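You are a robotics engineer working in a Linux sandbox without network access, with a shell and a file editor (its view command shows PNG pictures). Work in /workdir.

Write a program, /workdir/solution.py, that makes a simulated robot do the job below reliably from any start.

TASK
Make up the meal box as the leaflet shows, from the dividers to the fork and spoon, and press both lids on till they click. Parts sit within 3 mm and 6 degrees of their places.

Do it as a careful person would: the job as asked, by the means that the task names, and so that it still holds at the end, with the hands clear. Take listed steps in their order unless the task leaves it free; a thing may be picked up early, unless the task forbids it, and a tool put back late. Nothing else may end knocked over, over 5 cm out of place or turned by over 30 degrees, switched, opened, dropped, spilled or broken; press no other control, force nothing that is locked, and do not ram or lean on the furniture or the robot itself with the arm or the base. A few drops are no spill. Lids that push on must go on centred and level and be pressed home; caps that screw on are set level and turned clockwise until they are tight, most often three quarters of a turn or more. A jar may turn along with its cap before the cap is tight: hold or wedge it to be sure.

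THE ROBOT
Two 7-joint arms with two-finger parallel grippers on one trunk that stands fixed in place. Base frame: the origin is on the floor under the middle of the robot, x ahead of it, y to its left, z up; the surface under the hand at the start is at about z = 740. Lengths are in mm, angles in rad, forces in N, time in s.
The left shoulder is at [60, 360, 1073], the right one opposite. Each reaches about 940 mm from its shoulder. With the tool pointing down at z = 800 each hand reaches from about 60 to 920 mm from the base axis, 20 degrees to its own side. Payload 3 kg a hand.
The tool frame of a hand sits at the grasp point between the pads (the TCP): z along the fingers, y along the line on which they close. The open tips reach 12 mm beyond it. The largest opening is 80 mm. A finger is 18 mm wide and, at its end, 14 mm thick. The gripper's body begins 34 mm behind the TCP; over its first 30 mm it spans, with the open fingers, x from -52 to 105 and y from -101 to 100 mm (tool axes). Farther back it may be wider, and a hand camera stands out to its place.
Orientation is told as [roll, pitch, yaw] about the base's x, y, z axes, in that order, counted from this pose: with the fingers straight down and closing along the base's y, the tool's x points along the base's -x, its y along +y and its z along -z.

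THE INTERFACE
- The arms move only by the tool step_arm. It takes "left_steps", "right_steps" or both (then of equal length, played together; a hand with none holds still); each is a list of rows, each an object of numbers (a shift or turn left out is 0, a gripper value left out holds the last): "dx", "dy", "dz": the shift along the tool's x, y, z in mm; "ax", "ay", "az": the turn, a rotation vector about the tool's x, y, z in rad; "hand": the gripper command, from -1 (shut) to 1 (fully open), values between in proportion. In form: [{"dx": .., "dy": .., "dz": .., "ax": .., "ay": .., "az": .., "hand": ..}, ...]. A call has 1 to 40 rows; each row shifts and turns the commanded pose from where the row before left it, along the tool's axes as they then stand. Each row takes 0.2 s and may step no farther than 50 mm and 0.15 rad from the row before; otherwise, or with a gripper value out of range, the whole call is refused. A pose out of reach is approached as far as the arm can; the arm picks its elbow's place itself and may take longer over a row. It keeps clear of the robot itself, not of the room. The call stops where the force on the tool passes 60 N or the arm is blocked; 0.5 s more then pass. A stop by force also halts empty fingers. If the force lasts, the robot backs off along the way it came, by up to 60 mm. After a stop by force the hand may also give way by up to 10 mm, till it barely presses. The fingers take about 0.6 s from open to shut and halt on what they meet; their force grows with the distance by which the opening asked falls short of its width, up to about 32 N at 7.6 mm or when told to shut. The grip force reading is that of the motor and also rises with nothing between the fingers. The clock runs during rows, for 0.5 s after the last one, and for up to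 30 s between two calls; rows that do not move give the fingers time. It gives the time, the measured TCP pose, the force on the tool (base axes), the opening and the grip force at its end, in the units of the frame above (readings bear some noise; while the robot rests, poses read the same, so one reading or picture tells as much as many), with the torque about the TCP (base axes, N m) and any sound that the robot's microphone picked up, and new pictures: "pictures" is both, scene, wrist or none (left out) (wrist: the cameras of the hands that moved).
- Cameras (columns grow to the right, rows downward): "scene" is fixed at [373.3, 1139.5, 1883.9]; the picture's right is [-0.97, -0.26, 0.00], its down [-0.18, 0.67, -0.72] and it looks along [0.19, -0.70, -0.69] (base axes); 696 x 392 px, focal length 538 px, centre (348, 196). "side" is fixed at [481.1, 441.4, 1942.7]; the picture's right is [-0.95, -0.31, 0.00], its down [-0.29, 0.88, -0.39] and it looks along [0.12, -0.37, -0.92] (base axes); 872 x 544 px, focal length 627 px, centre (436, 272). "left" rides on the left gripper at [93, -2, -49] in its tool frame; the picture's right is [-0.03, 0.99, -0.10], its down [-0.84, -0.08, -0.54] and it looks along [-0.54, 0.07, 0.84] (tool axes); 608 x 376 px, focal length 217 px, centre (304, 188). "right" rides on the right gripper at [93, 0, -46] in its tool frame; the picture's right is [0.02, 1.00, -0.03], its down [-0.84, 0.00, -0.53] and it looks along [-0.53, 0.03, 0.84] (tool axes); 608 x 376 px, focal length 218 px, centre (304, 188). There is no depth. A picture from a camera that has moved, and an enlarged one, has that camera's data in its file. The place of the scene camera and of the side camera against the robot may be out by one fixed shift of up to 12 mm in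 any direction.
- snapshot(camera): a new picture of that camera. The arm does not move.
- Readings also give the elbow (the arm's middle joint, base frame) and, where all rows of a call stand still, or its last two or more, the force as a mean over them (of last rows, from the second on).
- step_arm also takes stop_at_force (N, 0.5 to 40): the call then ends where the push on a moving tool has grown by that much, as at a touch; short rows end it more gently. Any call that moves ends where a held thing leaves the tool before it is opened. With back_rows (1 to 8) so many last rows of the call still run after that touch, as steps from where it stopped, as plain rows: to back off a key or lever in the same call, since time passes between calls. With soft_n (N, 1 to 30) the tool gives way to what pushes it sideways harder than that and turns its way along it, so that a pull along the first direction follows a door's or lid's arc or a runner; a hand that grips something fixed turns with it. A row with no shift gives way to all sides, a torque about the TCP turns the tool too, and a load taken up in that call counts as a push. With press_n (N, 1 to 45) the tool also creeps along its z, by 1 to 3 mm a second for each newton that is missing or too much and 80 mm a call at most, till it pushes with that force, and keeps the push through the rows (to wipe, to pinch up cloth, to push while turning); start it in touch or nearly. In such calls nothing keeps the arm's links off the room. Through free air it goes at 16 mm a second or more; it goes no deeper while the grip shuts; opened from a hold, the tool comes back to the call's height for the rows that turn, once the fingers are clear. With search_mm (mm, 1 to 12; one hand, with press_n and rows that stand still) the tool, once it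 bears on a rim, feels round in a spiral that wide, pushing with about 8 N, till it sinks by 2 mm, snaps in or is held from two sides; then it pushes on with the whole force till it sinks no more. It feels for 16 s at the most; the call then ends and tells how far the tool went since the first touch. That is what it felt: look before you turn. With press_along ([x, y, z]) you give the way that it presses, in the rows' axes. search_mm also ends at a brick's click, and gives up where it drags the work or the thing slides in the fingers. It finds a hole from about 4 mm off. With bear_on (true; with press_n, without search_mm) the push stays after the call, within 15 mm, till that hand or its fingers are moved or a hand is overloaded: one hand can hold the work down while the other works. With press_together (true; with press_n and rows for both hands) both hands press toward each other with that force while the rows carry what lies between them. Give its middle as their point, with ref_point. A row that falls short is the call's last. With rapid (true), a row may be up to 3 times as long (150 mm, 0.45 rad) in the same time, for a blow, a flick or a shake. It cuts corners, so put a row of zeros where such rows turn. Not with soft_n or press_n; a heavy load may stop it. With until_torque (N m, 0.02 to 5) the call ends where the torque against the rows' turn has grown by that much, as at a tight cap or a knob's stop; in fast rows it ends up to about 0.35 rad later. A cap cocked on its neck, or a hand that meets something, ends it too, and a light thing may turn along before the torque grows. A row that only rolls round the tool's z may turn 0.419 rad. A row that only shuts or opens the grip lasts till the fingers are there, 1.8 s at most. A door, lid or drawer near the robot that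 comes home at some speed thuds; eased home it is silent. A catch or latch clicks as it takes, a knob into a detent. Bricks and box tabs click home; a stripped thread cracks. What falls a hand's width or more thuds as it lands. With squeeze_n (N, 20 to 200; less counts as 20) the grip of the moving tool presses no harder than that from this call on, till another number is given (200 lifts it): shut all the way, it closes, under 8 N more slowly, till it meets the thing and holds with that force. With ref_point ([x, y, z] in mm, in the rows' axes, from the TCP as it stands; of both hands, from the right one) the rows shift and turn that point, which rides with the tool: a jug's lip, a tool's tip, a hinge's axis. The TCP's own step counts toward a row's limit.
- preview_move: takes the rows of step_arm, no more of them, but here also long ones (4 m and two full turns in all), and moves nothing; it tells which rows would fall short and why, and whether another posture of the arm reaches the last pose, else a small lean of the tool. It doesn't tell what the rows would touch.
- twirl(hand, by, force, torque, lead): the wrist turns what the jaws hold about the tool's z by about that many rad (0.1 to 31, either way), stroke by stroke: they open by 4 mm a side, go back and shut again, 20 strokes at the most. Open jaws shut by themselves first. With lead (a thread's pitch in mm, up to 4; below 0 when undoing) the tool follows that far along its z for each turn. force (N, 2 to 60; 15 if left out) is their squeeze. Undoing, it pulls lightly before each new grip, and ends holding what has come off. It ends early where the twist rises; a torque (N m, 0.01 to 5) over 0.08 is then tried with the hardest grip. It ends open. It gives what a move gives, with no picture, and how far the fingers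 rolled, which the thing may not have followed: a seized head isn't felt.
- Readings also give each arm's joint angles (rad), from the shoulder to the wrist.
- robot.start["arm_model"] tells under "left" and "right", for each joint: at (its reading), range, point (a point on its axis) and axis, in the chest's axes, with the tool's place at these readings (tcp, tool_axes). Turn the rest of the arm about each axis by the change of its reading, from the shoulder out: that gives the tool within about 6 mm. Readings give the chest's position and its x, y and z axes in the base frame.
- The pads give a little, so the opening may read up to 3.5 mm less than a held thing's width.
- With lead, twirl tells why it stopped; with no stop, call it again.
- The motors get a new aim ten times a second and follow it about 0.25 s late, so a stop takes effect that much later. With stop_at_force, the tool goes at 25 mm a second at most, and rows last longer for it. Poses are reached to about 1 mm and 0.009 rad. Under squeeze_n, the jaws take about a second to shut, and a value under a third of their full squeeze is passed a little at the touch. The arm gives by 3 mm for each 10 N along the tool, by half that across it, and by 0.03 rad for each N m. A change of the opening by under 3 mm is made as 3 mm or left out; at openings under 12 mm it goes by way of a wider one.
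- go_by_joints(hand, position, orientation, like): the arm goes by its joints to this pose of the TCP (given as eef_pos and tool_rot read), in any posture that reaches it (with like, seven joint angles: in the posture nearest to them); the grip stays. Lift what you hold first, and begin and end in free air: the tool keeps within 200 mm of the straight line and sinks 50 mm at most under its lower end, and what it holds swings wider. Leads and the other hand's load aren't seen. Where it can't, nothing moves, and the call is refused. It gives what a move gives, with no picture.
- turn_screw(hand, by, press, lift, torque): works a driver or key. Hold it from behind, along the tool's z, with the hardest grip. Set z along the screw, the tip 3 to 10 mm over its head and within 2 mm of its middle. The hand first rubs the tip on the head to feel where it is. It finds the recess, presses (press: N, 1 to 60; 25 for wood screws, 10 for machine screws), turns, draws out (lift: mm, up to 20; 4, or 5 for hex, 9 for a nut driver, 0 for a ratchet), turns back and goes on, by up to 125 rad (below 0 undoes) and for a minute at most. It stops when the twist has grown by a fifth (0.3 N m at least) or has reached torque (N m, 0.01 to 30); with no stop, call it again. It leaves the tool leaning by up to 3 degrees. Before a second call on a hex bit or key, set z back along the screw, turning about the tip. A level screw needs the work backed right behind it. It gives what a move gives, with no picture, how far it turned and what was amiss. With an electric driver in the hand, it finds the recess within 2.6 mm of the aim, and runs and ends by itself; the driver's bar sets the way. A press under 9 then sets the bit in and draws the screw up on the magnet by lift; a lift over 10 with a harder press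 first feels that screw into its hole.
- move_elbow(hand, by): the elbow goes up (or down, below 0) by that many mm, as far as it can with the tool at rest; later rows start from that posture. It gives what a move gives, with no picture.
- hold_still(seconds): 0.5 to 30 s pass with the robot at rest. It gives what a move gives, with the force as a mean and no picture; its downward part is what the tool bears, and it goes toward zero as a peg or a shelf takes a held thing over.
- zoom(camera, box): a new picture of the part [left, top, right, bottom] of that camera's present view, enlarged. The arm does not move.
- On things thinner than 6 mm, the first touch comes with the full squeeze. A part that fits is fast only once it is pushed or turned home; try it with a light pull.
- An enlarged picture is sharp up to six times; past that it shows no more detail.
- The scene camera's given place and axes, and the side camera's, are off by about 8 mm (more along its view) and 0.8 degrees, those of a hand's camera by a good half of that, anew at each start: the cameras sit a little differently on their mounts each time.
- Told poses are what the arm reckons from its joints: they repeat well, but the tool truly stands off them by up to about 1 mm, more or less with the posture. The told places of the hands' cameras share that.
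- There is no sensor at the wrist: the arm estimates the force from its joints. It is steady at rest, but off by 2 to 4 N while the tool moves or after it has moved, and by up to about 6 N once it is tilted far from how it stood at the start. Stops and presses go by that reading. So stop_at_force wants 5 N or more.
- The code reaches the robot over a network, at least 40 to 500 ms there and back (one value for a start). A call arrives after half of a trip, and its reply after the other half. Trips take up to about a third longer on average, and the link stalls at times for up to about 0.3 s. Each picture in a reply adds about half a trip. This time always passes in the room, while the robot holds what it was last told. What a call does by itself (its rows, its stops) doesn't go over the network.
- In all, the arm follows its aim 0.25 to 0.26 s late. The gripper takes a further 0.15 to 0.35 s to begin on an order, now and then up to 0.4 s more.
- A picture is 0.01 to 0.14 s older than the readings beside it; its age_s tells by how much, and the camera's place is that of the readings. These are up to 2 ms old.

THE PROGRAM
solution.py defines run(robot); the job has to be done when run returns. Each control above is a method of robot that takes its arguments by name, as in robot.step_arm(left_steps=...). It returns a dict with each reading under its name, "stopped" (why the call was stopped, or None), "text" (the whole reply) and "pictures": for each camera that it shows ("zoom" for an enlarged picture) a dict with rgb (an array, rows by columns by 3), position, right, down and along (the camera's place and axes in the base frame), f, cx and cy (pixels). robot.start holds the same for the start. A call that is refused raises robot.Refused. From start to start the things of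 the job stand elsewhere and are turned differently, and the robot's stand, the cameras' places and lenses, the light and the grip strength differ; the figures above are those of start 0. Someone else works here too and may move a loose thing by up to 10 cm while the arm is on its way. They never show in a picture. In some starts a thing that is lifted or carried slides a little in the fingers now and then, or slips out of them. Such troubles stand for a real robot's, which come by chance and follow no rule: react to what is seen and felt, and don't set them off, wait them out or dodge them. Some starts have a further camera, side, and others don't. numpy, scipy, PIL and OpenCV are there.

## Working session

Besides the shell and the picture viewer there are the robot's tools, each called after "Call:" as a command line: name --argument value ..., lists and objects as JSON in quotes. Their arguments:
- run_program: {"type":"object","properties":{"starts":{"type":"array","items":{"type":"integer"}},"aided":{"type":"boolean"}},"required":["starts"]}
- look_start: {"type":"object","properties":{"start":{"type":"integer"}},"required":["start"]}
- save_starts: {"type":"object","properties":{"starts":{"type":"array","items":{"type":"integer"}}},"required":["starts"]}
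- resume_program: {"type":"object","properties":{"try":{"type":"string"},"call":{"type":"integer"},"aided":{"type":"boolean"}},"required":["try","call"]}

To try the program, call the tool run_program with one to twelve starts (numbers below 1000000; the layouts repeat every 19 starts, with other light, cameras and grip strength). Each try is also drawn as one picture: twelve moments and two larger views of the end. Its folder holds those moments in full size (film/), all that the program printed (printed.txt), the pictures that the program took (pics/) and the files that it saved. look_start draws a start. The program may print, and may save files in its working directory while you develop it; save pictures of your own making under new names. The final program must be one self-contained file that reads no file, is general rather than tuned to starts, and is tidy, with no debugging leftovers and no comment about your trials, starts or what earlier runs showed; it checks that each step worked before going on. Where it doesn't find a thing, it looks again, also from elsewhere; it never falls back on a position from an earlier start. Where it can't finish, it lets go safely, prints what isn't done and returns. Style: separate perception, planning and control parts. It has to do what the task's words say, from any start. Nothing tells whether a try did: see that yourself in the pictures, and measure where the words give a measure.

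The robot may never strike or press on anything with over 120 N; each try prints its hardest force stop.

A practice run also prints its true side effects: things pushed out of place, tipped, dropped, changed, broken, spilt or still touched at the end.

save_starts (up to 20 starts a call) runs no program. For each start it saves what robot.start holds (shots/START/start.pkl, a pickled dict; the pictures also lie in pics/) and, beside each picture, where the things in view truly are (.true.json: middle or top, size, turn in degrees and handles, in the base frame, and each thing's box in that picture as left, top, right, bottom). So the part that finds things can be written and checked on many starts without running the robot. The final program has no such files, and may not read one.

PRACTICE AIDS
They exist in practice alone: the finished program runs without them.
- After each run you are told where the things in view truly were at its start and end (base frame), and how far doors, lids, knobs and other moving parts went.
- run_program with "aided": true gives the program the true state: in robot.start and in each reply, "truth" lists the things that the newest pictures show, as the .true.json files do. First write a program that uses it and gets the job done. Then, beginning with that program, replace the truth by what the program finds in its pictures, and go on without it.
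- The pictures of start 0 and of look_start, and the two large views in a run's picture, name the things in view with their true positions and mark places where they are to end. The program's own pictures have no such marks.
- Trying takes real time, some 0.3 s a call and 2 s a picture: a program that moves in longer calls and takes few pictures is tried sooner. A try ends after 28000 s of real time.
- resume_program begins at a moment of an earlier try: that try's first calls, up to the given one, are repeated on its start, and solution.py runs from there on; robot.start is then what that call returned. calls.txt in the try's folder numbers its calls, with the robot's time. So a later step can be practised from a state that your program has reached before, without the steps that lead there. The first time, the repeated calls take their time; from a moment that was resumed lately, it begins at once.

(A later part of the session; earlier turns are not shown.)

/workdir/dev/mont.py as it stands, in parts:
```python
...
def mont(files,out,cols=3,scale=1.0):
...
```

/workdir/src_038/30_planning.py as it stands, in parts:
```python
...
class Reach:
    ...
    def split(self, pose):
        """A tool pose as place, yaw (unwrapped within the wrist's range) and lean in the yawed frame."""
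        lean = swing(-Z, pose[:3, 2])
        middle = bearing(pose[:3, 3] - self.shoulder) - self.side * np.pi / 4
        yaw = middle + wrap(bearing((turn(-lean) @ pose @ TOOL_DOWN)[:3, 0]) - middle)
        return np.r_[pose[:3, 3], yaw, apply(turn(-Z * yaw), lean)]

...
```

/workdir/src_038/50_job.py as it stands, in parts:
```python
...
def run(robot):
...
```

```bash
cd /workdir && sed -n '/^class World/,$p' src/20_perception.py
```

```text
class World:
    """The things on the table, its height, and maps of its top, the boards on it and the blocks on these."""
    WINDOW = ((420, 1060), (-720, 760))
    GRAIN = 2.5

    def __init__(self, table):
        self.table = table
        self.things = []
        self.seated = []                # the parts that have been seen to sit in their places
        self.snags = []                 # where fingertips met something that was not seen
        self.box = self.scale = None
        shape = [int((high - low) / self.GRAIN) for low, high in self.WINDOW]
        self.top, self.boards, self.blocks = np.zeros((3, *shape), np.uint8)

    def find_box(self, views, feet):
        """Finds the box, and with it the table's height and the set's size; the ring tells its way round."""
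        best = 0.4
        guesses = [spot(BOX, scale, views, self.WINDOW, feet, count=1) for scale in (0.94, 1.0, 1.06)]
        for (_, guess), quarter in itertools.product(sum(guesses, []), range(4)):
            box = replace(guess, pose=guess.pose @ turn(Z * quarter * np.pi / 2))
            tally = fit({box: (20, 20, 20, 1e-6, 1e-6, 0.3)}, views, [], (20, 16, 12, 9) + COARSE, sizing=True)
            if quality(tally[box]) > best:
                best, self.box, self.things = quality(tally[box]), box, [box]
                self.table, self.scale = box.pose[2, 3], box.scale
        return self.box

    def calibrate(self, views, mounts):
        """Finds the cameras' true places on the hands, from views of the box and of the fingers."""
        fit({self.box: (20, 20, 20, 1e-6, 1e-6, 0.3)}, views, self.things, (5, 4) + FINE, mounts, sizing=True)
        self.table, self.scale = self.box.pose[2, 3], self.box.scale

    def find_leaflet(self, views):
        places = spot(LEAFLET, 1.0, views, ((950, 1350), (-600, 600)), (self.table, self.table), self.things, count=1)
        self.things += [leaflet for score, leaflet in places if score > 0.35]

    def identify(self, kind, views, window=WINDOW, apart_from=(), highest=20, least=SURE):
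        """The thing of this kind that fits the views best, not counting those known; None if none fits."""
        known = [thing for thing in self.things if thing not in apart_from]
        masked = [thing for thing in known if thing is not self.box or kind.pattern.colour in ("dark", "sauce")]
        best, best_merit = None, least
        for score, thing in spot(kind, self.scale, views, window, (self.table - 1, self.table + highest), masked):
            if score + 1 > best_merit + 0.1:
                merit = score + quality(refine_from(thing, tilted_guesses(thing), views, known))
                if merit > best_merit:
                    best, best_merit = thing, merit
        return best

    def map_ground(self, views):
        ((x0, _), (y0, _)), shape = self.WINDOW, self.top.shape
        masks = [view.uncovered(self.things) for view in views]

        def from_above(colour, height):
            images = [colour_maps(view)[colour] for view in views]
            mean, seen = level_map(views, images, masks, (x0, y0, self.table + height), shape, self.GRAIN)
            total, weight = (cv2.GaussianBlur(layer, (0, 0), 0.8) + 0.01 * cv2.GaussianBlur(layer, (0, 0), 5)
                             for layer in (mean * seen, seen))
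            return total / (weight + 1e-7)

        self.top = beyond_edge(from_above("light", 0))
        self.boards, self.snags = np.zeros(shape, np.uint8), []
        wood = np.uint8(from_above("board", BOARD_Z) > 0.5) & self.top
        wood = cv2.morphologyEx(wood, cv2.MORPH_OPEN, np.ones((3, 3)))
        for patch in cv2.findContours(wood, cv2.RETR_EXTERNAL, cv2.CHAIN_APPROX_SIMPLE)[0]:
            if cv2.contourArea(patch) * self.GRAIN ** 2 > 10000:
                cv2.fillConvexPoly(self.boards, cv2.convexHull(patch), 1)

    def map_blocks(self, thing, views, span=130):
        """Maps what close views show on the boards round a flat thing: the cutlery's rests or the dividers' rails."""
        corner, shape = np.r_[thing.middle[:2] - span, self.table + BLOCK_Z], (2 * span, 2 * span)
        boards = self.boards if thing.kind in CUTLERY else cv2.erode(self.boards, np.ones((9, 9)))
        on_board = boards[self.cells(corner + grid(*map(range, shape), [0]))].reshape(shape)
        pictures = []
        for view in views:
            light = np.log(cv2.GaussianBlur(view.rgb.mean(2, dtype=np.float32), (0, 0), 1) + 8)
            light, seen = level_map([view], [light], [view.uncovered(self.things)], corner, shape, 1)
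            pictures.append((light, seen * on_board > 0))
        too_low = self.cells(thing.skin[thing.skin[:, 2] < corner[2] - 3])
        self.blocks = np.zeros_like(self.boards)
        if thing.kind in CUTLERY:
            for corners in find_oblongs(pictures, range(12, 25)):
                block = self.footprint(corner[:2] + corners)
                if not cv2.erode(block, np.ones((5, 5)))[too_low].any():
                    self.blocks |= block
        else:
            self.blocks[self.cells(corner[:2] + find_ridges(pictures))] = 1
            self.blocks = cv2.morphologyEx(self.blocks, cv2.MORPH_CLOSE, np.ones((3, 3)))
            self.blocks[too_low] = 0

    def cells(self, points):
        """Indices into the maps for points of the base frame."""
        return tuple(np.clip(np.round((points[..., k] - low) / self.GRAIN), 0, self.top.shape[k] - 1).astype(int)
                     for k, (low, _) in enumerate(self.WINDOW))

    def footprint(self, corners):
        """A map of what lies under the convex shape with these corners."""
        hull = cv2.convexHull(np.int32(np.c_[self.cells(corners)[::-1]]))
        return cv2.fillConvexPoly(np.zeros_like(self.top), hull, 1)

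    def ground(self, points):
        cells = self.cells(points)
        return self.table + np.maximum(BOARD_Z * self.boards[cells], BLOCK_Z * self.blocks[cells])

    def resting_poses(self, thing):
        """How a thing would lie where it is or next to there: on each face, at each height that the ground may have."""
        heights = [FLOOR * self.scale] if self.in_box(thing) else [0, BOARD_Z]
        middle = apply(inv(thing.pose), thing.middle)
        poses = [at_height(levelled(thing.pose), self.table + height) @ face
                 for face in thing.kind.faces for height in heights]
        places = [thing.middle + aside * levelled(thing.pose)[:3, 1] for aside in (0, 12, -12)]
        return [shift(*(place - apply(pose, middle))[:2]) @ pose for place in places for pose in poses]

    def in_box(self, thing):
        x, y, _ = apply(inv(self.box.frame()), thing.middle)
        return thing is not self.box and not thing.holder and abs(x) < BOX_X and abs(y) < BOX_Y

    def move_box(self, pose, contents=None):
        """Gives the box a new pose; what is in it goes along."""
        change = pose @ inv(self.box.pose)
        for thing in [*(filter(self.in_box, self.things) if contents is None else contents), self.box]:
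            thing.pose = change @ thing.pose

    def track_box(self, views):
        """Fits the box, which slides easily, with the large parts in it; returns whether the views bear it out."""
        group = [self.box] + [part for part in self.seated if part.kind in (LONG, RICE, STEW)]
        others = [thing for thing in self.things if thing not in group]
        best, best_pose = 0.45, None
        for x, y in sorted(itertools.product((0, 8, -8), repeat=2), key=np.count_nonzero):
            change = self.box.pose @ shift(x, y) @ inv(self.box.pose)
            box, *parts = [replace(thing, pose=change @ thing.pose) for thing in group]
            tally = fit({box: leeway(box), **dict.fromkeys(parts, PLAY)}, views, others + [box] + parts, COARSE,
                        carriers=dict.fromkeys(parts, box))
            if quality(list(tally.values())) > best:
                best, best_pose = quality(list(tally.values())), box.pose
            if best > 0.78:
                break
        if best_pose is not None:
            self.move_box(best_pose)
        return best_pose is not None

    def refind(self, thing, views, window=WINDOW, least=SURE):
        """Looks for a thing anew in a window; returns whether it was found."""
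        if thing is self.box:
            return self.refind_box(views, window)
        lost = [other for other in self.things if other.lost]
        found = self.identify(thing.kind, views, window, lost, highest=50, least=least)
        if found:
            thing.pose = found.pose
        return bool(found)

    def refind_box(self, views, window):
        """Looks for the box anew, by its own look or by that of a part in it."""
        before, contents = self.box.pose, list(filter(self.in_box, self.things))
        guesses = [[guess.pose @ turn(Z * quarter * np.pi / 2) for quarter in range(4)]
                   for _, guess in spot(BOX, self.scale, views, window, (self.table, self.table), count=1)]
        for part in (part for part in contents if part.kind in (LONG, RICE, STEW)):
            found = self.identify(part.kind, views, window, contents + [self.box])
            if found:
                guesses.append([found.pose @ turn(Z * angle) @ inv(part.pose) @ before for angle in (0, np.pi)])
        for turns in guesses:
            least_turned = max(turns, key=lambda pose: pose[:3, 0] @ before[:3, 0])
            self.move_box(at_height(levelled(least_turned), self.table), contents)
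            if self.track_box(views):
                return True
        self.move_box(before, contents)
        return False

    def measure(self, thing, views, seat=None):
        """Fits a lying thing, which may have a seat in the box, to close views; returns whether they bear it out."""
        if thing is self.box:
            return self.track_box(views)
        before = thing.pose
        guesses = tilted_guesses(thing) + [before @ shift(y=y) for y in (5, -5)] + self.resting_poses(thing)
        if seat is not None and self.in_box(thing):
            guesses.insert(1, self.box.pose @ seat)
        tally = refine_from(thing, guesses, views, self.things, enough=0.8)
        if thing.kind in CUTLERY:
            over = about(thing.middle, turn(thing.pose[:3, 0] * np.pi)) @ thing.pose
            tally = refine_from(thing, [thing.pose, over], views, self.things, enough=1)
        if thing.kind in (LONG, SHORT, LID):
            tally = refine_lengthwise(thing, views, self.things)
        if not views or quality(tally) < 0.4 or min(map(quality, refine(thing, views, self.things, FINE[-2:]))) < 0.25:
            thing.pose = before
            return False
        return True

    def measure_load(self, thing, views):
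        """Fits a held thing, which may have slid in the fingers; returns whether the views bear it out."""
        before = thing.pose
        slides = sorted(grid((0, 8, -8), (0, 0.15, -0.15, 0.35, -0.35), (0, 6, 12, 18)), key=np.count_nonzero)
        guesses = [shift(x, 0, z) @ turn(Y * pitch) @ before for x, pitch, z in slides]
        (tally, pose), (rival, slid) = [(refine_from(thing, poses, views, self.things, 0.85, reaches), thing.pose)
                                        for poses, reaches in (([before], FINE), (guesses, COARSE))]
        tally, thing.pose = (rival, slid) if beats(rival, tally, 0) else (tally, pose)
        if thing.kind.folds:
            tally = refine_lengthwise(thing, views, self.things)
        if quality(tally) < 0.3:
            thing.pose = before
            return False
        return True

    def match_up(self, thing, base, views):
        """Fits a held thing together with what it is to go on; returns the latter's pose as the holder reckons it."""
        group = [self.box] + [part for part in self.seated if part.kind in (LONG, RICE, STEW) or part is base]
        box, *parts = trials = [replace(member) for member in group]
        others = [other for other in self.things if other not in group] + trials
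        leeways = {thing: leeway(thing), box: (3, 3, 0.7, 1e-6, 1e-6, 0.05), **dict.fromkeys(parts, PLAY)}
        fit(leeways, views, others, (4,) + FINE, carriers=dict.fromkeys(parts, box))
        return trials[group.index(base)].pose

    def clings(self, thing, view):
        """Whether a thin thing that has just been let go has gone aside with one of the fingers."""
        tool, way = view.tools[view.hand], (view.gaps[view.hand] - WALL) / 2
        trial, others = replace(thing), [other for other in self.things if other is not thing]
        guesses = [shift(*tool[:3, 1] * aside) @ thing.pose for aside in (0, way, -way)]
        merit = quality(refine_from(trial, guesses, [view], others, enough=1, reaches=FINE[1:]))
        return merit > 0.3 and abs(difference(tool, trial.pose @ inv(thing.pose) @ tool)[1]) > way / 2

    def missing(self, view, target):
        """The loose things round a target, itself included, that the view should show and does not."""
        gone = []
        for thing in self.things:
            loose = thing.kind.outlines and not thing.holder and not self.in_box(thing)
            if loose and norm(thing.middle - target.middle) < 130 + thing.radius:
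                trial, others = replace(thing), [other for other in self.things if other is not thing]
                tally = refine(trial, [view], others, FINE[1:] if thing is target else COARSE)
                if tally[0, 1] > 20 and quality(tally) < (0.34 if thing is target else 0.2):
                    gone.append(thing)
        return gone
```

```bash
cd /workdir && cp solution.py solution_clean_040.py && tail -16 solution.py
```

```text
                self.put_back(arm)
        self.rest(self.turn_of(self.working.name))


def run(robot):
    job = Job(robot)
    try:
        job.make_up()
    except Unfinished as reason:
        print(f"Not done: {', '.join(step.kind.name for step in STEPS[len(job.world.seated):])}; {reason}.")
    for _ in range(3):
        try:
            job.wind_up()
            return
        except Mishap as mishap:
            print(f"While taking the hands clear, {mishap}.")
```

Call:
run_program --starts '[23449,95403,5914,380006,14770,855027,172909,1929,633338,47512,287882,767693]'

```text
start 23449: the program ran to its end; ended at 857 s after 455 calls; force stops 0; side effects: none; picture: runs/040_start23449/film.png
truly, at the start (base frame, mm): meal box middle [782.0, 246.0, 757.0], turned 80.0 degrees; long divider middle [609.0, 473.0, 764.0], turned -97.0 degrees; short divider middle [691.0, 486.0, 764.0], turned 88.0 degrees; short divider middle [659.0, 481.0, 764.0], turned 97.0 degrees; rice tub middle [706.0, 619.0, 773.0], turned -28.0 degrees; stew tub middle [507.0, 405.0, 773.0], turned -156.0 degrees; sauce pot middle [603.0, 610.0, 768.0], turned -165.0 degrees; takeaway fork middle [723.0, -111.0, 767.0], turned -104.0 degrees; takeaway spoon middle [657.0, -12.0, 760.0], turned -90.0 degrees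; sauce pot lid middle [481.0, 605.0, 758.0], turned -83.0 degrees; meal box lid middle [861.0, -148.0, 781.0], turned -15.0 degrees; divider board middle [618.0, 521.0, 751.0], turned -83.0 degrees; meal lid board middle [790.0, -103.0, 752.0], turned -94.0 degrees
truly, at the end (base frame, mm): meal box middle [637.0, 197.0, 757.0], turned -81.0 degrees; long divider middle [621.0, 194.0, 759.0], turned 99.0 degrees; short divider middle [677.0, 174.0, 759.0], turned 9.0 degrees; short divider middle [668.0, 231.0, 759.0], turned -171.0 degrees; rice tub middle [663.0, 264.0, 768.0], turned -81.0 degrees; stew tub middle [683.0, 140.0, 768.0], turned -80.0 degrees; sauce pot middle [674.0, 203.0, 763.0], turned 125.0 degrees; takeaway fork middle [604.0, 191.0, 752.0], turned -81.0 degrees; takeaway spoon middle [570.0, 187.0, 752.0], turned -81.0 degrees; sauce pot lid middle [674.0, 203.0, 781.0], turned -137.0 degrees; meal box lid middle [638.0, 197.0, 795.0], turned 99.0 degrees; divider board middle [618.0, 521.0, 751.0], turned -83.0 degrees
Trying again: the box slipped out of the fingers.

start 95403: the program ran to its end; ended at 871 s after 458 calls; force stops 0; side effects: none; picture: runs/040_start95403/film.png
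truly, at the start (base frame, mm): meal box middle [790.0, 76.0, 755.0], turned -121.0 degrees; long divider middle [863.0, 360.0, 752.0], turned 98.0 degrees; short divider middle [763.0, 389.0, 761.0], turned 113.0 degrees; short divider middle [725.0, 370.0, 761.0], turned 119.0 degrees; rice tub middle [561.0, 265.0, 769.0], turned -85.0 degrees; stew tub middle [565.0, 367.0, 769.0], turned 87.0 degrees; sauce pot middle [679.0, 483.0, 765.0], turned -92.0 degrees; takeaway fork middle [693.0, -247.0, 765.0], turned 95.0 degrees; takeaway spoon middle [638.0, -366.0, 757.0], turned 101.0 degrees; sauce pot lid middle [576.0, 445.0, 755.0], turned -43.0 degrees; meal box lid middle [871.0, -329.0, 774.0], turned -157.0 degrees; meal lid board middle [763.0, -250.0, 750.0], turned -86.0 degrees; divider board middle [668.0, 388.0, 749.0], turned -71.0 degrees
truly, at the end (base frame, mm): meal box middle [723.0, 65.0, 755.0], turned -121.0 degrees; long divider middle [710.0, 72.0, 756.0], turned -121.0 degrees; short divider middle [738.0, 24.0, 756.0], turned 149.0 degrees; short divider middle [766.0, 71.0, 756.0], turned 149.0 degrees; rice tub middle [782.0, 97.0, 765.0], turned -122.0 degrees; stew tub middle [721.0, -2.0, 765.0], turned 59.0 degrees; sauce pot middle [751.0, 48.0, 760.0], turned -46.0 degrees; takeaway fork middle [695.0, 81.0, 750.0], turned -121.0 degrees; takeaway spoon middle [670.0, 97.0, 750.0], turned -121.0 degrees; sauce pot lid middle [751.0, 48.0, 776.0], turned -14.0 degrees; meal box lid middle [723.0, 65.0, 789.0], turned -121.0 degrees; divider board middle [668.0, 388.0, 749.0], turned -71.0 degrees; meal lid board middle [763.0, -250.0, 750.0], turned -86.0 degrees
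Trying again: the stew tub slipped out of the fingers.

start 5914: the program ran to its end; ended at 743 s after 445 calls; force stops 0; side effects: none; picture: runs/040_start5914/film.png
truly, at the start (base frame, mm): meal box middle [807.0, -132.0, 752.0], turned 144.0 degrees; long divider middle [915.0, 180.0, 758.0], turned 52.0 degrees; short divider middle [814.0, 93.0, 758.0], turned 83.0 degrees; short divider middle [752.0, 115.0, 758.0], turned 94.0 degrees; rice tub middle [618.0, 182.0, 768.0], turned 139.0 degrees; stew tub middle [630.0, 64.0, 768.0], turned -171.0 degrees; sauce pot middle [616.0, 277.0, 763.0], turned -87.0 degrees; takeaway fork middle [646.0, -435.0, 759.0], turned 84.0 degrees; takeaway spoon middle [565.0, -323.0, 744.0], turned 54.0 degrees; sauce pot lid middle [777.0, 322.0, 743.0], turned -179.0 degrees; meal box lid middle [793.0, -394.0, 774.0], turned -13.0 degrees; meal lid board middle [715.0, -442.0, 745.0], turned -96.0 degrees; divider board middle [749.0, 154.0, 745.0], turned -98.0 degrees
truly, at the end (base frame, mm): meal box middle [678.0, -104.0, 752.0], turned 4.0 degrees; long divider middle [679.0, -121.0, 753.0], turned 4.0 degrees; short divider middle [705.0, -66.0, 753.0], turned -86.0 degrees; short divider middle [645.0, -70.0, 753.0], turned 94.0 degrees; rice tub middle [612.0, -72.0, 763.0], turned 5.0 degrees; stew tub middle [740.0, -64.0, 763.0], turned -176.0 degrees; sauce pot middle [674.0, -68.0, 758.0], turned -83.0 degrees; takeaway fork middle [680.0, -140.0, 746.0], turned 4.0 degrees; takeaway spoon middle [682.0, -173.0, 746.0], turned 4.0 degrees; sauce pot lid middle [674.0, -68.0, 775.0], turned 143.0 degrees; meal box lid middle [678.0, -104.0, 789.0], turned 4.0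 degrees; meal lid board middle [723.0, -448.0, 745.0], turned -96.0 degrees

start 380006: the program ran to its end; ended at 905 s after 472 calls; force stops 0; side effects: none; picture: runs/040_start380006/film.png
truly, at the start (base frame, mm): meal box middle [831.0, 148.0, 752.0], turned 114.0 degrees; long divider middle [814.0, 536.0, 759.0], turned 49.0 degrees; short divider middle [771.0, 384.0, 759.0], turned 84.0 degrees; short divider middle [695.0, 391.0, 759.0], turned 88.0 degrees; rice tub middle [560.0, 340.0, 769.0], turned 12.0 degrees; stew tub middle [602.0, 443.0, 769.0], turned 98.0 degrees; sauce pot middle [621.0, 593.0, 759.0], turned -61.0 degrees; takeaway fork middle [689.0, -171.0, 760.0], turned -85.0 degrees; takeaway spoon middle [603.0, -171.0, 756.0], turned 89.0 degrees; sauce pot lid middle [579.0, 541.0, 752.0], turned 54.0 degrees; meal box lid middle [868.0, -225.0, 773.0], turned -119.0 degrees; meal lid board middle [755.0, -157.0, 745.0], turned -82.0 degrees; divider board middle [687.0, 441.0, 745.0], turned -96.0 degrees
truly, at the end (base frame, mm): meal box middle [674.0, 89.0, 752.0], turned -165.0 degrees; long divider middle [670.0, 106.0, 754.0], turned 15.0 degrees; short divider middle [654.0, 44.0, 754.0], turned -75.0 degrees; short divider middle [714.0, 60.0, 754.0], turned -75.0 degrees; rice tub middle [748.0, 71.0, 764.0], turned 15.0 degrees; stew tub middle [620.0, 36.0, 764.0], turned 15.0 degrees; sauce pot middle [683.0, 54.0, 758.0], turned 55.0 degrees; takeaway fork middle [664.0, 125.0, 747.0], turned -165.0 degrees; takeaway spoon middle [656.0, 157.0, 747.0], turned -165.0 degrees; sauce pot lid middle [683.0, 54.0, 777.0], turned 38.0 degrees; meal box lid middle [674.0, 90.0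, 792.0], turned -165.0 degrees; divider board middle [687.0, 441.0, 745.0], turned -96.0 degrees
Trying again: the left arm did not get through (it fell short).

start 14770: the program ran to its end; ended at 843 s after 464 calls; force stops 0; side effects: none; picture: runs/040_start14770/film.png
truly, at the start (base frame, mm): meal box middle [782.0, -23.0, 755.0], turned 98.0 degrees; long divider middle [864.0, 280.0, 760.0], turned 6.0 degrees; short divider middle [793.0, 208.0, 761.0], turned 107.0 degrees; short divider middle [733.0, 183.0, 761.0], turned 104.0 degrees; rice tub middle [649.0, 116.0, 770.0], turned -78.0 degrees; stew tub middle [615.0, 199.0, 770.0], turned -70.0 degrees; sauce pot middle [778.0, 361.0, 766.0], turned 10.0 degrees; takeaway fork middle [653.0, -300.0, 765.0], turned 88.0 degrees; takeaway spoon middle [617.0, -405.0, 756.0], turned -83.0 degrees; sauce pot lid middle [554.0, 265.0, 755.0], turned -28.0 degrees; meal box lid middle [842.0, -297.0, 777.0], turned 91.0 degrees; meal lid board middle [728.0, -300.0, 750.0], turned -83.0 degrees; divider board middle [705.0, 226.0, 749.0], turned -73.0 degrees
truly, at the end (base frame, mm): meal box middle [696.0, -52.0, 755.0], turned 97.0 degrees; long divider middle [711.0, -51.0, 757.0], turned -83.0 degrees; short divider middle [659.0, -29.0, 757.0], turned -174.0 degrees; short divider middle [666.0, -84.0, 757.0], turned -174.0 degrees; rice tub middle [669.0, -115.0, 766.0], turned -84.0 degrees; stew tub middle [655.0, 3.0, 766.0], turned -83.0 degrees; sauce pot middle [662.0, -56.0, 761.0], turned -59.0 degrees; takeaway fork middle [728.0, -49.0, 750.0], turned 97.0 degrees; takeaway spoon middle [760.0, -45.0, 750.0], turned 96.0 degrees; sauce pot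 lid middle [662.0, -56.0, 777.0], turned -77.0 degrees; meal box lid middle [696.0, -52.0, 790.0], turned -83.0 degrees; meal lid board middle [728.0, -300.0, 750.0], turned -83.0 degrees; divider board middle [705.0, 226.0, 749.0], turned -73.0 degrees
Trying again: the box is not where it was.

start 855027: the program ran to its end; ended at 893 s after 474 calls; force stops 0; side effects: none; picture: runs/040_start855027/film.png
truly, at the start (base frame, mm): meal box middle [799.0, -57.0, 752.0], turned -95.0 degrees; long divider middle [859.0, 241.0, 759.0], turned 94.0 degrees; short divider middle [793.0, 176.0, 759.0], turned 95.0 degrees; short divider middle [735.0, 195.0, 759.0], turned 86.0 degrees; rice tub middle [580.0, 117.0, 769.0], turned 177.0 degrees; stew tub middle [674.0, 179.0, 769.0], turned 1.0 degrees; sauce pot middle [566.0, 267.0, 764.0], turned 5.0 degrees; takeaway fork middle [662.0, -349.0, 758.0], turned 103.0 degrees; takeaway spoon middle [601.0, -301.0, 757.0], turned 98.0 degrees; sauce pot lid middle [668.0, 388.0, 742.0], turned -131.0 degrees; meal box lid middle [860.0, -294.0, 774.0], turned 3.0 degrees; divider board middle [714.0, 231.0, 745.0], turned -86.0 degrees; meal lid board middle [735.0, -341.0, 744.0], turned -89.0 degrees
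truly, at the end (base frame, mm): meal box middle [674.0, -56.0, 752.0], turned 6.0 degrees; long divider middle [675.0, -74.0, 753.0], turned -174.0 degrees; short divider middle [638.0, -20.0, 753.0], turned 96.0 degrees; short divider middle [702.0, -13.0, 753.0], turned -84.0 degrees; rice tub middle [602.0, -23.0, 764.0], turned -174.0 degrees; stew tub middle [737.0, -10.0, 764.0], turned 6.0 degrees; sauce pot middle [670.0, -17.0, 758.0], turned 13.0 degrees; takeaway fork middle [677.0, -93.0, 746.0], turned 6.0 degrees; takeaway spoon middle [681.0, -128.0, 746.0], turned 6.0 degrees; sauce pot lid middle [670.0, -17.0, 777.0], turned -54.0 degrees; meal box lid middle [674.0, -56.0, 792.0], turned 6.0 degrees; meal lid board middle [735.0, -341.0, 744.0], turned -89.0 degrees; divider board middle [714.0, 231.0, 745.0], turned -86.0 degrees

start 172909: the program ran to its end; ended at 827 s after 442 calls; force stops 0; side effects: none; picture: runs/040_start172909/film.png
truly, at the start (base frame, mm): meal box middle [769.0, -125.0, 763.0], turned 131.0 degrees; long divider middle [898.0, 174.0, 769.0], turned 82.0 degrees; short divider middle [853.0, 111.0, 769.0], turned 85.0 degrees; short divider middle [791.0, 142.0, 769.0], turned 82.0 degrees; rice tub middle [719.0, 184.0, 779.0], turned -147.0 degrees; stew tub middle [591.0, 71.0, 776.0], turned 47.0 degrees; sauce pot middle [809.0, 339.0, 765.0], turned 44.0 degrees; takeaway fork middle [581.0, -406.0, 771.0], turned -89.0 degrees; takeaway spoon middle [511.0, -402.0, 767.0], turned 70.0 degrees; sauce pot lid middle [725.0, 359.0, 754.0], turned -30.0 degrees; meal box lid middle [724.0, -472.0, 786.0], turned -19.0 degrees; meal lid board middle [651.0, -415.0, 756.0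], turned -91.0 degrees; divider board middle [762.0, 192.0, 756.0], turned -98.0 degrees
truly, at the end (base frame, mm): meal box middle [712.0, -102.0, 763.0], turned 61.0 degrees; long divider middle [727.0, -110.0, 764.0], turned 61.0 degrees; short divider middle [666.0, -111.0, 764.0], turned 151.0 degrees; short divider middle [694.0, -58.0, 764.0], turned 151.0 degrees; rice tub middle [649.0, -141.0, 774.0], turned -119.0 degrees; stew tub middle [710.0, -28.0, 774.0], turned 60.0 degrees; sauce pot middle [679.0, -85.0, 769.0], turned 34.0 degrees; takeaway fork middle [744.0, -119.0, 758.0], turned 61.0 degrees; takeaway spoon middle [772.0, -135.0, 758.0], turned 61.0 degrees; sauce pot lid middle [679.0, -85.0, 787.0], turned -60.0 degrees; meal box lid middle [712.0, -102.0, 801.0], turned 61.0 degrees; meal lid board middle [651.0, -415.0, 756.0], turned -91.0 degrees

start 1929: the program ran to its end; ended at 834 s after 464 calls; force stops 0; side effects: none; picture: runs/040_start1929/film.png
truly, at the start (base frame, mm): meal box middle [782.0, 129.0, 761.0], turned 32.0 degrees; long divider middle [762.0, 485.0, 768.0], turned -154.0 degrees; short divider middle [737.0, 391.0, 768.0], turned 105.0 degrees; short divider middle [704.0, 372.0, 768.0], turned 110.0 degrees; rice tub middle [520.0, 291.0, 778.0], turned -140.0 degrees; stew tub middle [569.0, 380.0, 778.0], turned 90.0 degrees; sauce pot middle [653.0, 507.0, 773.0], turned 64.0 degrees; takeaway fork middle [748.0, -162.0, 766.0], turned -97.0 degrees; takeaway spoon middle [645.0, -156.0, 759.0], turned -112.0 degrees; sauce pot lid middle [551.0, 502.0, 762.0], turned -106.0 degrees; meal box lid middle [916.0, -147.0, 784.0], turned 175.0 degrees; divider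 board middle [639.0, 411.0, 754.0], turned -74.0 degrees; meal lid board middle [800.0, -157.0, 754.0], turned -82.0 degrees
truly, at the end (base frame, mm): meal box middle [683.0, 100.0, 761.0], turned 22.0 degrees; long divider middle [689.0, 84.0, 763.0], turned -158.0 degrees; short divider middle [697.0, 147.0, 763.0], turned 112.0 degrees; short divider middle [640.0, 124.0, 763.0], turned 112.0 degrees; rice tub middle [608.0, 109.0, 773.0], turned -157.0 degrees; stew tub middle [730.0, 160.0, 773.0], turned 22.0 degrees; sauce pot middle [669.0, 135.0, 768.0], turned 67.0 degrees; takeaway fork middle [696.0, 66.0, 756.0], turned 22.0 degrees; takeaway spoon middle [709.0, 35.0, 756.0], turned 22.0 degrees; sauce pot lid middle [669.0, 135.0, 786.0], turned -118.0 degrees; meal box lid middle [683.0, 100.0, 800.0], turned -158.0 degrees; divider board middle [639.0, 411.0, 754.0], turned -74.0 degrees
Trying again: the rice tub slipped out of the fingers.

start 633338: the program ran to its end; ended at 868 s after 461 calls; force stops 0; side effects: none; picture: runs/040_start633338/film.png
truly, at the start (base frame, mm): meal box middle [818.0, -140.0, 746.0], turned 3.0 degrees; long divider middle [883.0, 135.0, 752.0], turned -52.0 degrees; short divider middle [828.0, 67.0, 752.0], turned 70.0 degrees; short divider middle [773.0, 99.0, 752.0], turned 73.0 degrees; rice tub middle [702.0, 159.0, 761.0], turned 75.0 degrees; stew tub middle [601.0, 18.0, 753.0], turned -51.0 degrees; sauce pot middle [771.0, 241.0, 756.0], turned -30.0 degrees; takeaway fork middle [634.0, -488.0, 756.0], turned 88.0 degrees; takeaway spoon middle [547.0, -551.0, 749.0], turned 54.0 degrees; sauce pot lid middle [617.0, 247.0, 745.0], turned -34.0 degrees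; meal box lid middle [794.0, -463.0, 769.0], turned -47.0 degrees; divider board middle [754.0, 151.0, 740.0], turned -107.0 degrees; meal lid board middle [704.0, -488.0, 741.0], turned -92.0 degrees
truly, at the end (base frame, mm): meal box middle [690.0, -117.0, 746.0], turned 26.0 degrees; long divider middle [697.0, -131.0, 747.0], turned 26.0 degrees; short divider middle [649.0, -98.0, 747.0], turned -64.0 degrees; short divider middle [700.0, -73.0, 747.0], turned -64.0 degrees; rice tub middle [621.0, -113.0, 756.0], turned 26.0 degrees; stew tub middle [729.0, -58.0, 756.0], turned -154.0 degrees; sauce pot middle [673.0, -85.0, 752.0], turned -17.0 degrees; takeaway fork middle [705.0, -147.0, 741.0], turned 26.0 degrees; takeaway spoon middle [719.0, -175.0, 741.0], turned 26.0 degrees; sauce pot lid middle [673.0, -85.0, 768.0], turned -38.0 degrees; meal box lid middle [690.0, -117.0, 782.0], turned 26.0 degrees; meal lid board middle [701.0, -487.0, 741.0], turned -93.0 degrees
truly, parts that move: brown carton back bottom flap turns from 90 (shut) to 0 (open) degrees: 0 at the start, 0 to 0 on the way, 0 at the end
Trying again: the box slipped out of the fingers.

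start 47512: the program ran to its end; ended at 803 s after 437 calls; force stops 0; side effects: none; picture: runs/040_start47512/film.png
truly, at the start (base frame, mm): meal box middle [820.0, 125.0, 760.0], turned -33.0 degrees; long divider middle [800.0, 425.0, 766.0], turned 108.0 degrees; short divider middle [767.0, 368.0, 766.0], turned 108.0 degrees; short divider middle [697.0, 339.0, 766.0], turned 109.0 degrees; rice tub middle [585.0, 338.0, 775.0], turned -114.0 degrees; stew tub middle [569.0, 237.0, 775.0], turned -129.0 degrees; sauce pot middle [698.0, 492.0, 770.0], turned -91.0 degrees; takeaway fork middle [771.0, -264.0, 766.0], turned -97.0 degrees; takeaway spoon middle [718.0, -232.0, 765.0], turned 103.0 degrees; sauce pot lid middle [612.0, 499.0, 757.0], turned -75.0 degrees; meal box lid middle [929.0, -329.0, 781.0], turned 156.0 degrees; divider board middle [674.0, 383.0, 753.0], turned -72.0 degrees; meal lid board middle [830.0, -240.0, 754.0], turned -89.0 degrees
truly, at the end (base frame, mm): meal box middle [712.0, 105.0, 760.0], turned -33.0 degrees; long divider middle [703.0, 91.0, 761.0], turned 147.0 degrees; short divider middle [756.0, 118.0, 761.0], turned -123.0 degrees; short divider middle [707.0, 150.0, 761.0], turned -123.0 degrees; rice tub middle [680.0, 169.0, 770.0], turned -33.0 degrees; stew tub middle [782.0, 101.0, 770.0], turned -32.0 degrees; sauce pot middle [730.0, 135.0, 765.0], turned -111.0 degrees; takeaway fork middle [694.0, 76.0, 755.0], turned -33.0 degrees; takeaway spoon middle [675.0, 50.0, 754.0], turned -33.0 degrees; sauce pot lid middle [730.0, 135.0, 784.0], turned -35.0 degrees; meal box lid middle [712.0, 105.0, 796.0], turned 147.0 degrees; divider board middle [674.0, 383.0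, 753.0], turned -72.0 degrees

start 287882: the program ran to its end; ended at 872 s after 466 calls; force stops 0; side effects: none; picture: runs/040_start287882/film.png
truly, at the start (base frame, mm): meal box middle [760.0, -25.0, 760.0], turned 108.0 degrees; long divider middle [890.0, 308.0, 767.0], turned 77.0 degrees; short divider middle [833.0, 210.0, 767.0], turned 93.0 degrees; short divider middle [764.0, 213.0, 767.0], turned 94.0 degrees; rice tub middle [614.0, 254.0, 777.0], turned 101.0 degrees; stew tub middle [563.0, 146.0, 777.0], turned 119.0 degrees; sauce pot middle [777.0, 368.0, 771.0], turned 123.0 degrees; takeaway fork middle [625.0, -358.0, 769.0], turned 94.0 degrees; takeaway spoon middle [569.0, -301.0, 761.0], turned 101.0 degrees; sauce pot lid middle [674.0, 436.0, 750.0], turned 86.0 degrees; meal box lid middle [834.0, -297.0, 783.0], turned 48.0 degrees; meal lid board middle [705.0, -349.0, 753.0], turned -84.0 degrees; divider board middle [723.0, 258.0, 753.0], turned -86.0 degrees
truly, at the end (base frame, mm): meal box middle [682.0, -43.0, 760.0], turned 108.0 degrees; long divider middle [700.0, -38.0, 761.0], turned -72.0 degrees; short divider middle [656.0, -85.0, 761.0], turned -162.0 degrees; short divider middle [637.0, -25.0, 761.0], turned -162.0 degrees; rice tub middle [666.0, -119.0, 771.0], turned 108.0 degrees; stew tub middle [625.0, 10.0, 771.0], turned 108.0 degrees; sauce pot middle [646.0, -56.0, 766.0], turned 68.0 degrees; takeaway fork middle [719.0, -30.0, 754.0], turned 108.0 degrees; takeaway spoon middle [751.0, -19.0, 754.0], turned 108.0 degrees; sauce pot lid middle [646.0, -56.0, 785.0], turned 32.0 degrees; meal box lid middle [682.0, -43.0, 799.0], turned 108.0 degrees; meal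 lid board middle [710.0, -349.0, 753.0], turned -84.0 degrees; divider board middle [723.0, 258.0, 753.0], turned -86.0 degrees

start 767693: the program ran to its end; ended at 958 s after 471 calls; force stops 0; side effects: none; picture: runs/040_start767693/film.png
truly, at the start (base frame, mm): meal box middle [754.0, -52.0, 757.0], turned -83.0 degrees; long divider middle [839.0, 457.0, 761.0], turned 98.0 degrees; short divider middle [819.0, 265.0, 763.0], turned 76.0 degrees; short divider middle [776.0, 293.0, 763.0], turned 70.0 degrees; rice tub middle [697.0, 307.0, 772.0], turned 97.0 degrees; stew tub middle [595.0, 200.0, 768.0], turned -12.0 degrees; sauce pot middle [754.0, 420.0, 767.0], turned -51.0 degrees; takeaway fork middle [650.0, -307.0, 763.0], turned -81.0 degrees; takeaway spoon middle [855.0, -186.0, 747.0], turned 156.0 degrees; sauce pot lid middle [612.0, 421.0, 754.0], turned 127.0 degrees; meal box lid middle [797.0, -404.0, 779.0], turned -86.0 degrees; divider board middle [764.0, 324.0, 751.0], turned -96.0 degrees; meal lid board middle [734.0, -319.0, 752.0], turned -95.0 degrees
truly, at the end (base frame, mm): meal box middle [693.0, -16.0, 757.0], turned -84.0 degrees; long divider middle [678.0, -19.0, 758.0], turned 96.0 degrees; short divider middle [723.0, 14.0, 758.0], turned 7.0 degrees; short divider middle [729.0, -41.0, 758.0], turned -173.0 degrees; rice tub middle [720.0, 47.0, 767.0], turned 97.0 degrees; stew tub middle [733.0, -70.0, 767.0], turned -84.0 degrees; sauce pot middle [726.0, -11.0, 763.0], turned -116.0 degrees; takeaway fork middle [660.0, -21.0, 752.0], turned -84.0 degrees; takeaway spoon middle [628.0, -24.0, 752.0], turned -84.0 degrees; sauce pot lid middle [726.0, -11.0, 779.0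], turned 103.0 degrees; meal box lid middle [693.0, -16.0, 792.0], turned 96.0 degrees; meal lid board middle [734.0, -319.0, 752.0], turned -95.0 degrees; divider board middle [764.0, 324.0, 751.0], turned -96.0 degrees
Trying again: the spoon had to be slid clear first.
```

```bash
cd /workdir; cat runs/040_start47512/printed.txt; head -5 runs/040_start47512/calls.txt | cut -c1-200; grep -n -i "press\|snap\|click" runs/040_start47512/calls.txt | cut -c1-200 | head -20; ls runs/040_start47512/pics | sed -n '200,260p' | grep png | tr '\n' ' '; grep -n -A32 "take pot lid" runs/039_start145/trace.txt | cut -c1-170
```

```text
1 2.8 s step_arm
2 3.0 s snapshot
3 3.2 s snapshot
4 5.2 s step_arm
5 5.3 s zoom
2:2 3.0 s snapshot
3:3 3.2 s snapshot
11:11 11.7 s snapshot
12:12 11.9 s snapshot
14:14 14.1 s snapshot
15:15 14.3 s snapshot
17:17 17.8 s snapshot
18:18 18.0 s snapshot
20:20 21.7 s snapshot
21:21 21.9 s snapshot
43:43 97.3 s snapshot
50:50 111.8 s snapshot
62:62 129.5 s snapshot
70:70 145.7 s snapshot
78:78 160.3 s snapshot
94:94 181.9 s snapshot
102:102 198.8 s snapshot
126:126 239.4 s snapshot
134:134 256.6 s snapshot
158:158 290.2 s snapshot
280_zoom.png 282_zoom.png 286_left.png 293_zoom.png 294_zoom.png 295_left.png 296_zoom.png 305_zoom.png 306_zoom.png 309_zoom.png 310_zoom.png 313_left.png 319_zoom.png 320_zoom.png 322_zoom.png 323_zoom.png 326_zoom.png 329_zoom.png 333_right.png 339_zoom.png 340_zoom.png 341_right.png 342_zoom.png 353_zoom.png 354_zoom.png 356_zoom.png 357_zoom.png 362_right.png 369_zoom.png 370_zoom.png 372_zoom.png 143:#246 take pot lid[612.4 498.9 756.6]
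144-   pick left [0. 0. 15.4] z[0.0, 0.0, -1.0] open 62 cost 0.0
145-  E58 missing pot lid[612.4 498.9 756.6] -> d[0. -0. 0. 0. 0. -0.] | pot l:94/66
146-   #252 l stop_8 z765.3 F[0 0 0] g61.5 
147-   #253 l squee20 z765.4 F[0 0 0] g49.1 
148-#254 put left
149-  E59 measure_load pot lid(held) -> True d[0.3 -0.2 0.2 0.3 -0.2 0. ] | pot l:87/23,96/57,93/44,97/90
150-  E60 match_up pot lid(held) sauce pot[729.4 123.3 765.1] -> d[0.1 -0.1 -0.2 -0.2 -0.3 -0. ] d[0. 0. 0. 0. 0. 0.] | pot l:91/23,95/56,93/44,97/90 box:97/174,100/3,98/
151-   #262 l stop_8 z807.7 F[0 0 0] g49.1 
152-   #263 l stop_8 z801.7 F[0 0 0] g49.1 
153-   lowered to 10.2 [0.1 0.5 -10.2 -0.2 -0.4 -0.3]
154-   #264 l stop_8 z795.5 F[1 0 0] g49.1 touch 
155-   lowered to 4.0 [-1.8 -0.7 -4. 0.4 -0.4 0.1]
156-  E61 measure_load pot lid(held) -> True d[-0.2 0.2 0.2 0.2 0.1 0. ] | pot l:96/24,100/59,95/43,96/92
157-  E62 match_up pot lid(held) sauce pot[729.4 123.4 765.1] -> d[0.1 -0.1 -0.2 -0.3 -0.2 0.1] d[0. 0. 0. 0. 0. 0.] | pot l:96/23,100/59,96/45,95/97 box:98/173,100/6,96/
158-   #271 l stop_8 z806.7 F[0 0 0] g49.1 
159-   #272 l stop_8 z800.6 F[1 0 0] g49.1 
160-   lowered to 9.5 [0.1 -0.2 -9.5 0.1 -0.1 -0.4]
161-   #273 l stop_8 z791.8 F[-1 0 2] g49.1 
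162-   lowered to 0.7 [-0.1 0.1 -0.7 0.2 0.1 0.1]
163-   #274 l squee200 z791.0 F[0 0 1] g53.1 
164-  E63 measure box[709.6 93.6 759.2] -> True d[0. -0.4 -0. -0. 0. -0.1] | box:60/172,78/158 long :92/50,91/152
165-  E64 measure pot lid[730.1 121.9 783.2] -> True d[-0.2 -0.2 0.2 -0.2 -0.6 1.7] | pot l:100/86,99/163
166-MISFIT pot lid [1.4 -0.2 0.9] [0.3 -0.2 0. ]
167-#284 press_on pot lid[730.1 121.9 783.2]
168-  E65 missing pot lid[730.1 121.9 783.2] -> d[0. -0. 0. -0. 0. -0.] | box:100/129
169-   #289 l stop_8 z801.4 F[0 -1 -1] g0.0 touch {'heard': 'snap'}
170-   #290 l press25 z800.6 F[-4 2 26] g0.0 
171-  E66 measure box[710.5 92.8 759.2] -> True d[1.2 -0.2 -0. -0. 0. -0. ] | box:63/171,75/159 long :89/54,91/149
172-  E67 measure pot lid[729.9 121.7 781.8] -> True d[-0.4 1.2 -1.4 0.1 -0. -1.6] | pot l:100/68,100/161
173-MISFIT pot lid [0.1 -0.3 -0.5] [0.4 -0.1 0. ]
174-  E68 measure fork[771.1 -263. 765.5] -> True d[-0.2 -0.2 -0.7 -0.3 -0.4 0.1] | fork:94/231,87/223
175-#303 take fork[771.1 -263. 765.5]
```

```bash
cd /workdir && sed -n '236,305p' runs/040_start47512/calls.txt | awk '{printf "%s:%s:%s ", $1,$2,substr($4,1,4)}'; echo; ls runs/040_start47512/pics | grep png | awk -F_ '$1>240 && $1<300' | tr '\n' ' '; cat dev/mont.py
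```

```text
236:440.9:step 237:443.0:step 238:443.1:zoom 239:443.4:zoom 240:445.8:step 241:445.9:zoom 242:446.1:zoom 243:449.8:step 244:450.0:zoom 245:452.1:step 246:452.2:zoom 247:455.3:step 248:456.8:step 249:458.1:step 250:458.2:snap 251:461.5:step 252:463.8:step 253:465.3:step 254:471.3:step 255:474.4:step 256:474.5:zoom 257:474.8:zoom 258:475.0:snap 259:475.3:zoom 260:477.9:step 261:481.6:step 262:483.2:step 263:485.2:step 264:487.1:step 265:488.5:step 266:491.9:step 267:494.0:step 268:494.2:zoom 269:494.4:zoom 270:496.8:step 271:496.9:zoom 272:497.1:zoom 273:499.6:step 274:501.0:step 275:501.2:snap 276:502.9:step 277:506.1:step 278:508.7:step 279:510.5:step 280:512.6:step 281:512.8:zoom 282:513.0:zoom 283:515.5:step 284:515.6:zoom 285:515.9:zoom 286:519.5:step 287:522.9:step 288:523.0:zoom 289:525.4:step 290:525.5:zoom 291:529.4:step 292:531.1:step 293:532.3:step 294:532.5:snap 295:535.9:step 296:537.7:step 297:539.2:step 298:543.5:step 299:546.9:step 300:547.0:zoom 301:547.2:zoom 302:547.6:snap 303:547.8:zoom 304:557.4:step 305:562.6:step 
241_zoom.png 242_zoom.png 244_zoom.png 245_zoom.png 248_zoom.png 250_zoom.png 254_left.png 261_zoom.png 262_zoom.png 263_left.png 264_zoom.png 274_zoom.png 275_zoom.png 277_zoom.png 278_zoom.png 280_zoom.png 282_zoom.png 286_left.png 293_zoom.png 294_zoom.png 295_left.png 296_zoom.png import sys,cv2,numpy as np
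def mont(files,out,cols=3,scale=1.0):
    ims=[cv2.imread(f) if isinstance(f,str) else f for f in files]
    h=max(i.shape[0] for i in ims);w=max(i.shape[1] for i in ims)
    rows=(len(ims)+cols-1)//cols
    M=np.zeros((rows*h,cols*w,3),np.uint8)
    for k,i in enumerate(ims):
        r,c=divmod(k,cols);M[r*h:r*h+i.shape[0],c*w:c*w+i.shape[1]]=i
        if isinstance(files[k],str): cv2.putText(M,files[k][-32:],(c*w+4,r*h+14),0,0.45,(0,255,255),1)
    if scale!=1: M=cv2.resize(M,None,fx=scale,fy=scale,interpolation=cv2.INTER_AREA if scale<1 else cv2.INTER_CUBIC)
    cv2.imwrite(out,M)
if __name__=='__main__':
    mont(sys.argv[4:],sys.argv[1],int(sys.argv[2]),float(sys.argv[3]))
```

```bash
cd /workdir/dev && cat > bycall.py <<'E'
import sys,glob,os,cv2
from mont import mont
def pics(run):
    d='/workdir/runs/'+run.replace('_','_start')
    calls=[int(l.split()[0]) for l in open(d+'/calls.txt') if l.split()[-1] in('zoom','snapshot')]
    fs=sorted([f for f in glob.glob(d+'/pics/*.png') if '/000_' not in f],key=lambda f:int(os.path.basename(f).split('_')[0]))
    assert len(calls)==len(fs),(len(calls),len(fs))
    return dict(zip(calls,fs))
if __name__=='__main__':
    ims=[]
    for a in sys.argv[3:]:
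        r,*cs=a.split(':'); P=pics(r); ims+=[cv2.imread(P[int(c)])[::-1,::-1].copy() for c in cs]
    mont(ims,'/workdir/view/a.png',int(sys.argv[1]),float(sys.argv[2]))
E
python3 bycall.py 2 0.9 040_47512:269:272:282:285
```

```text
(no output)
```

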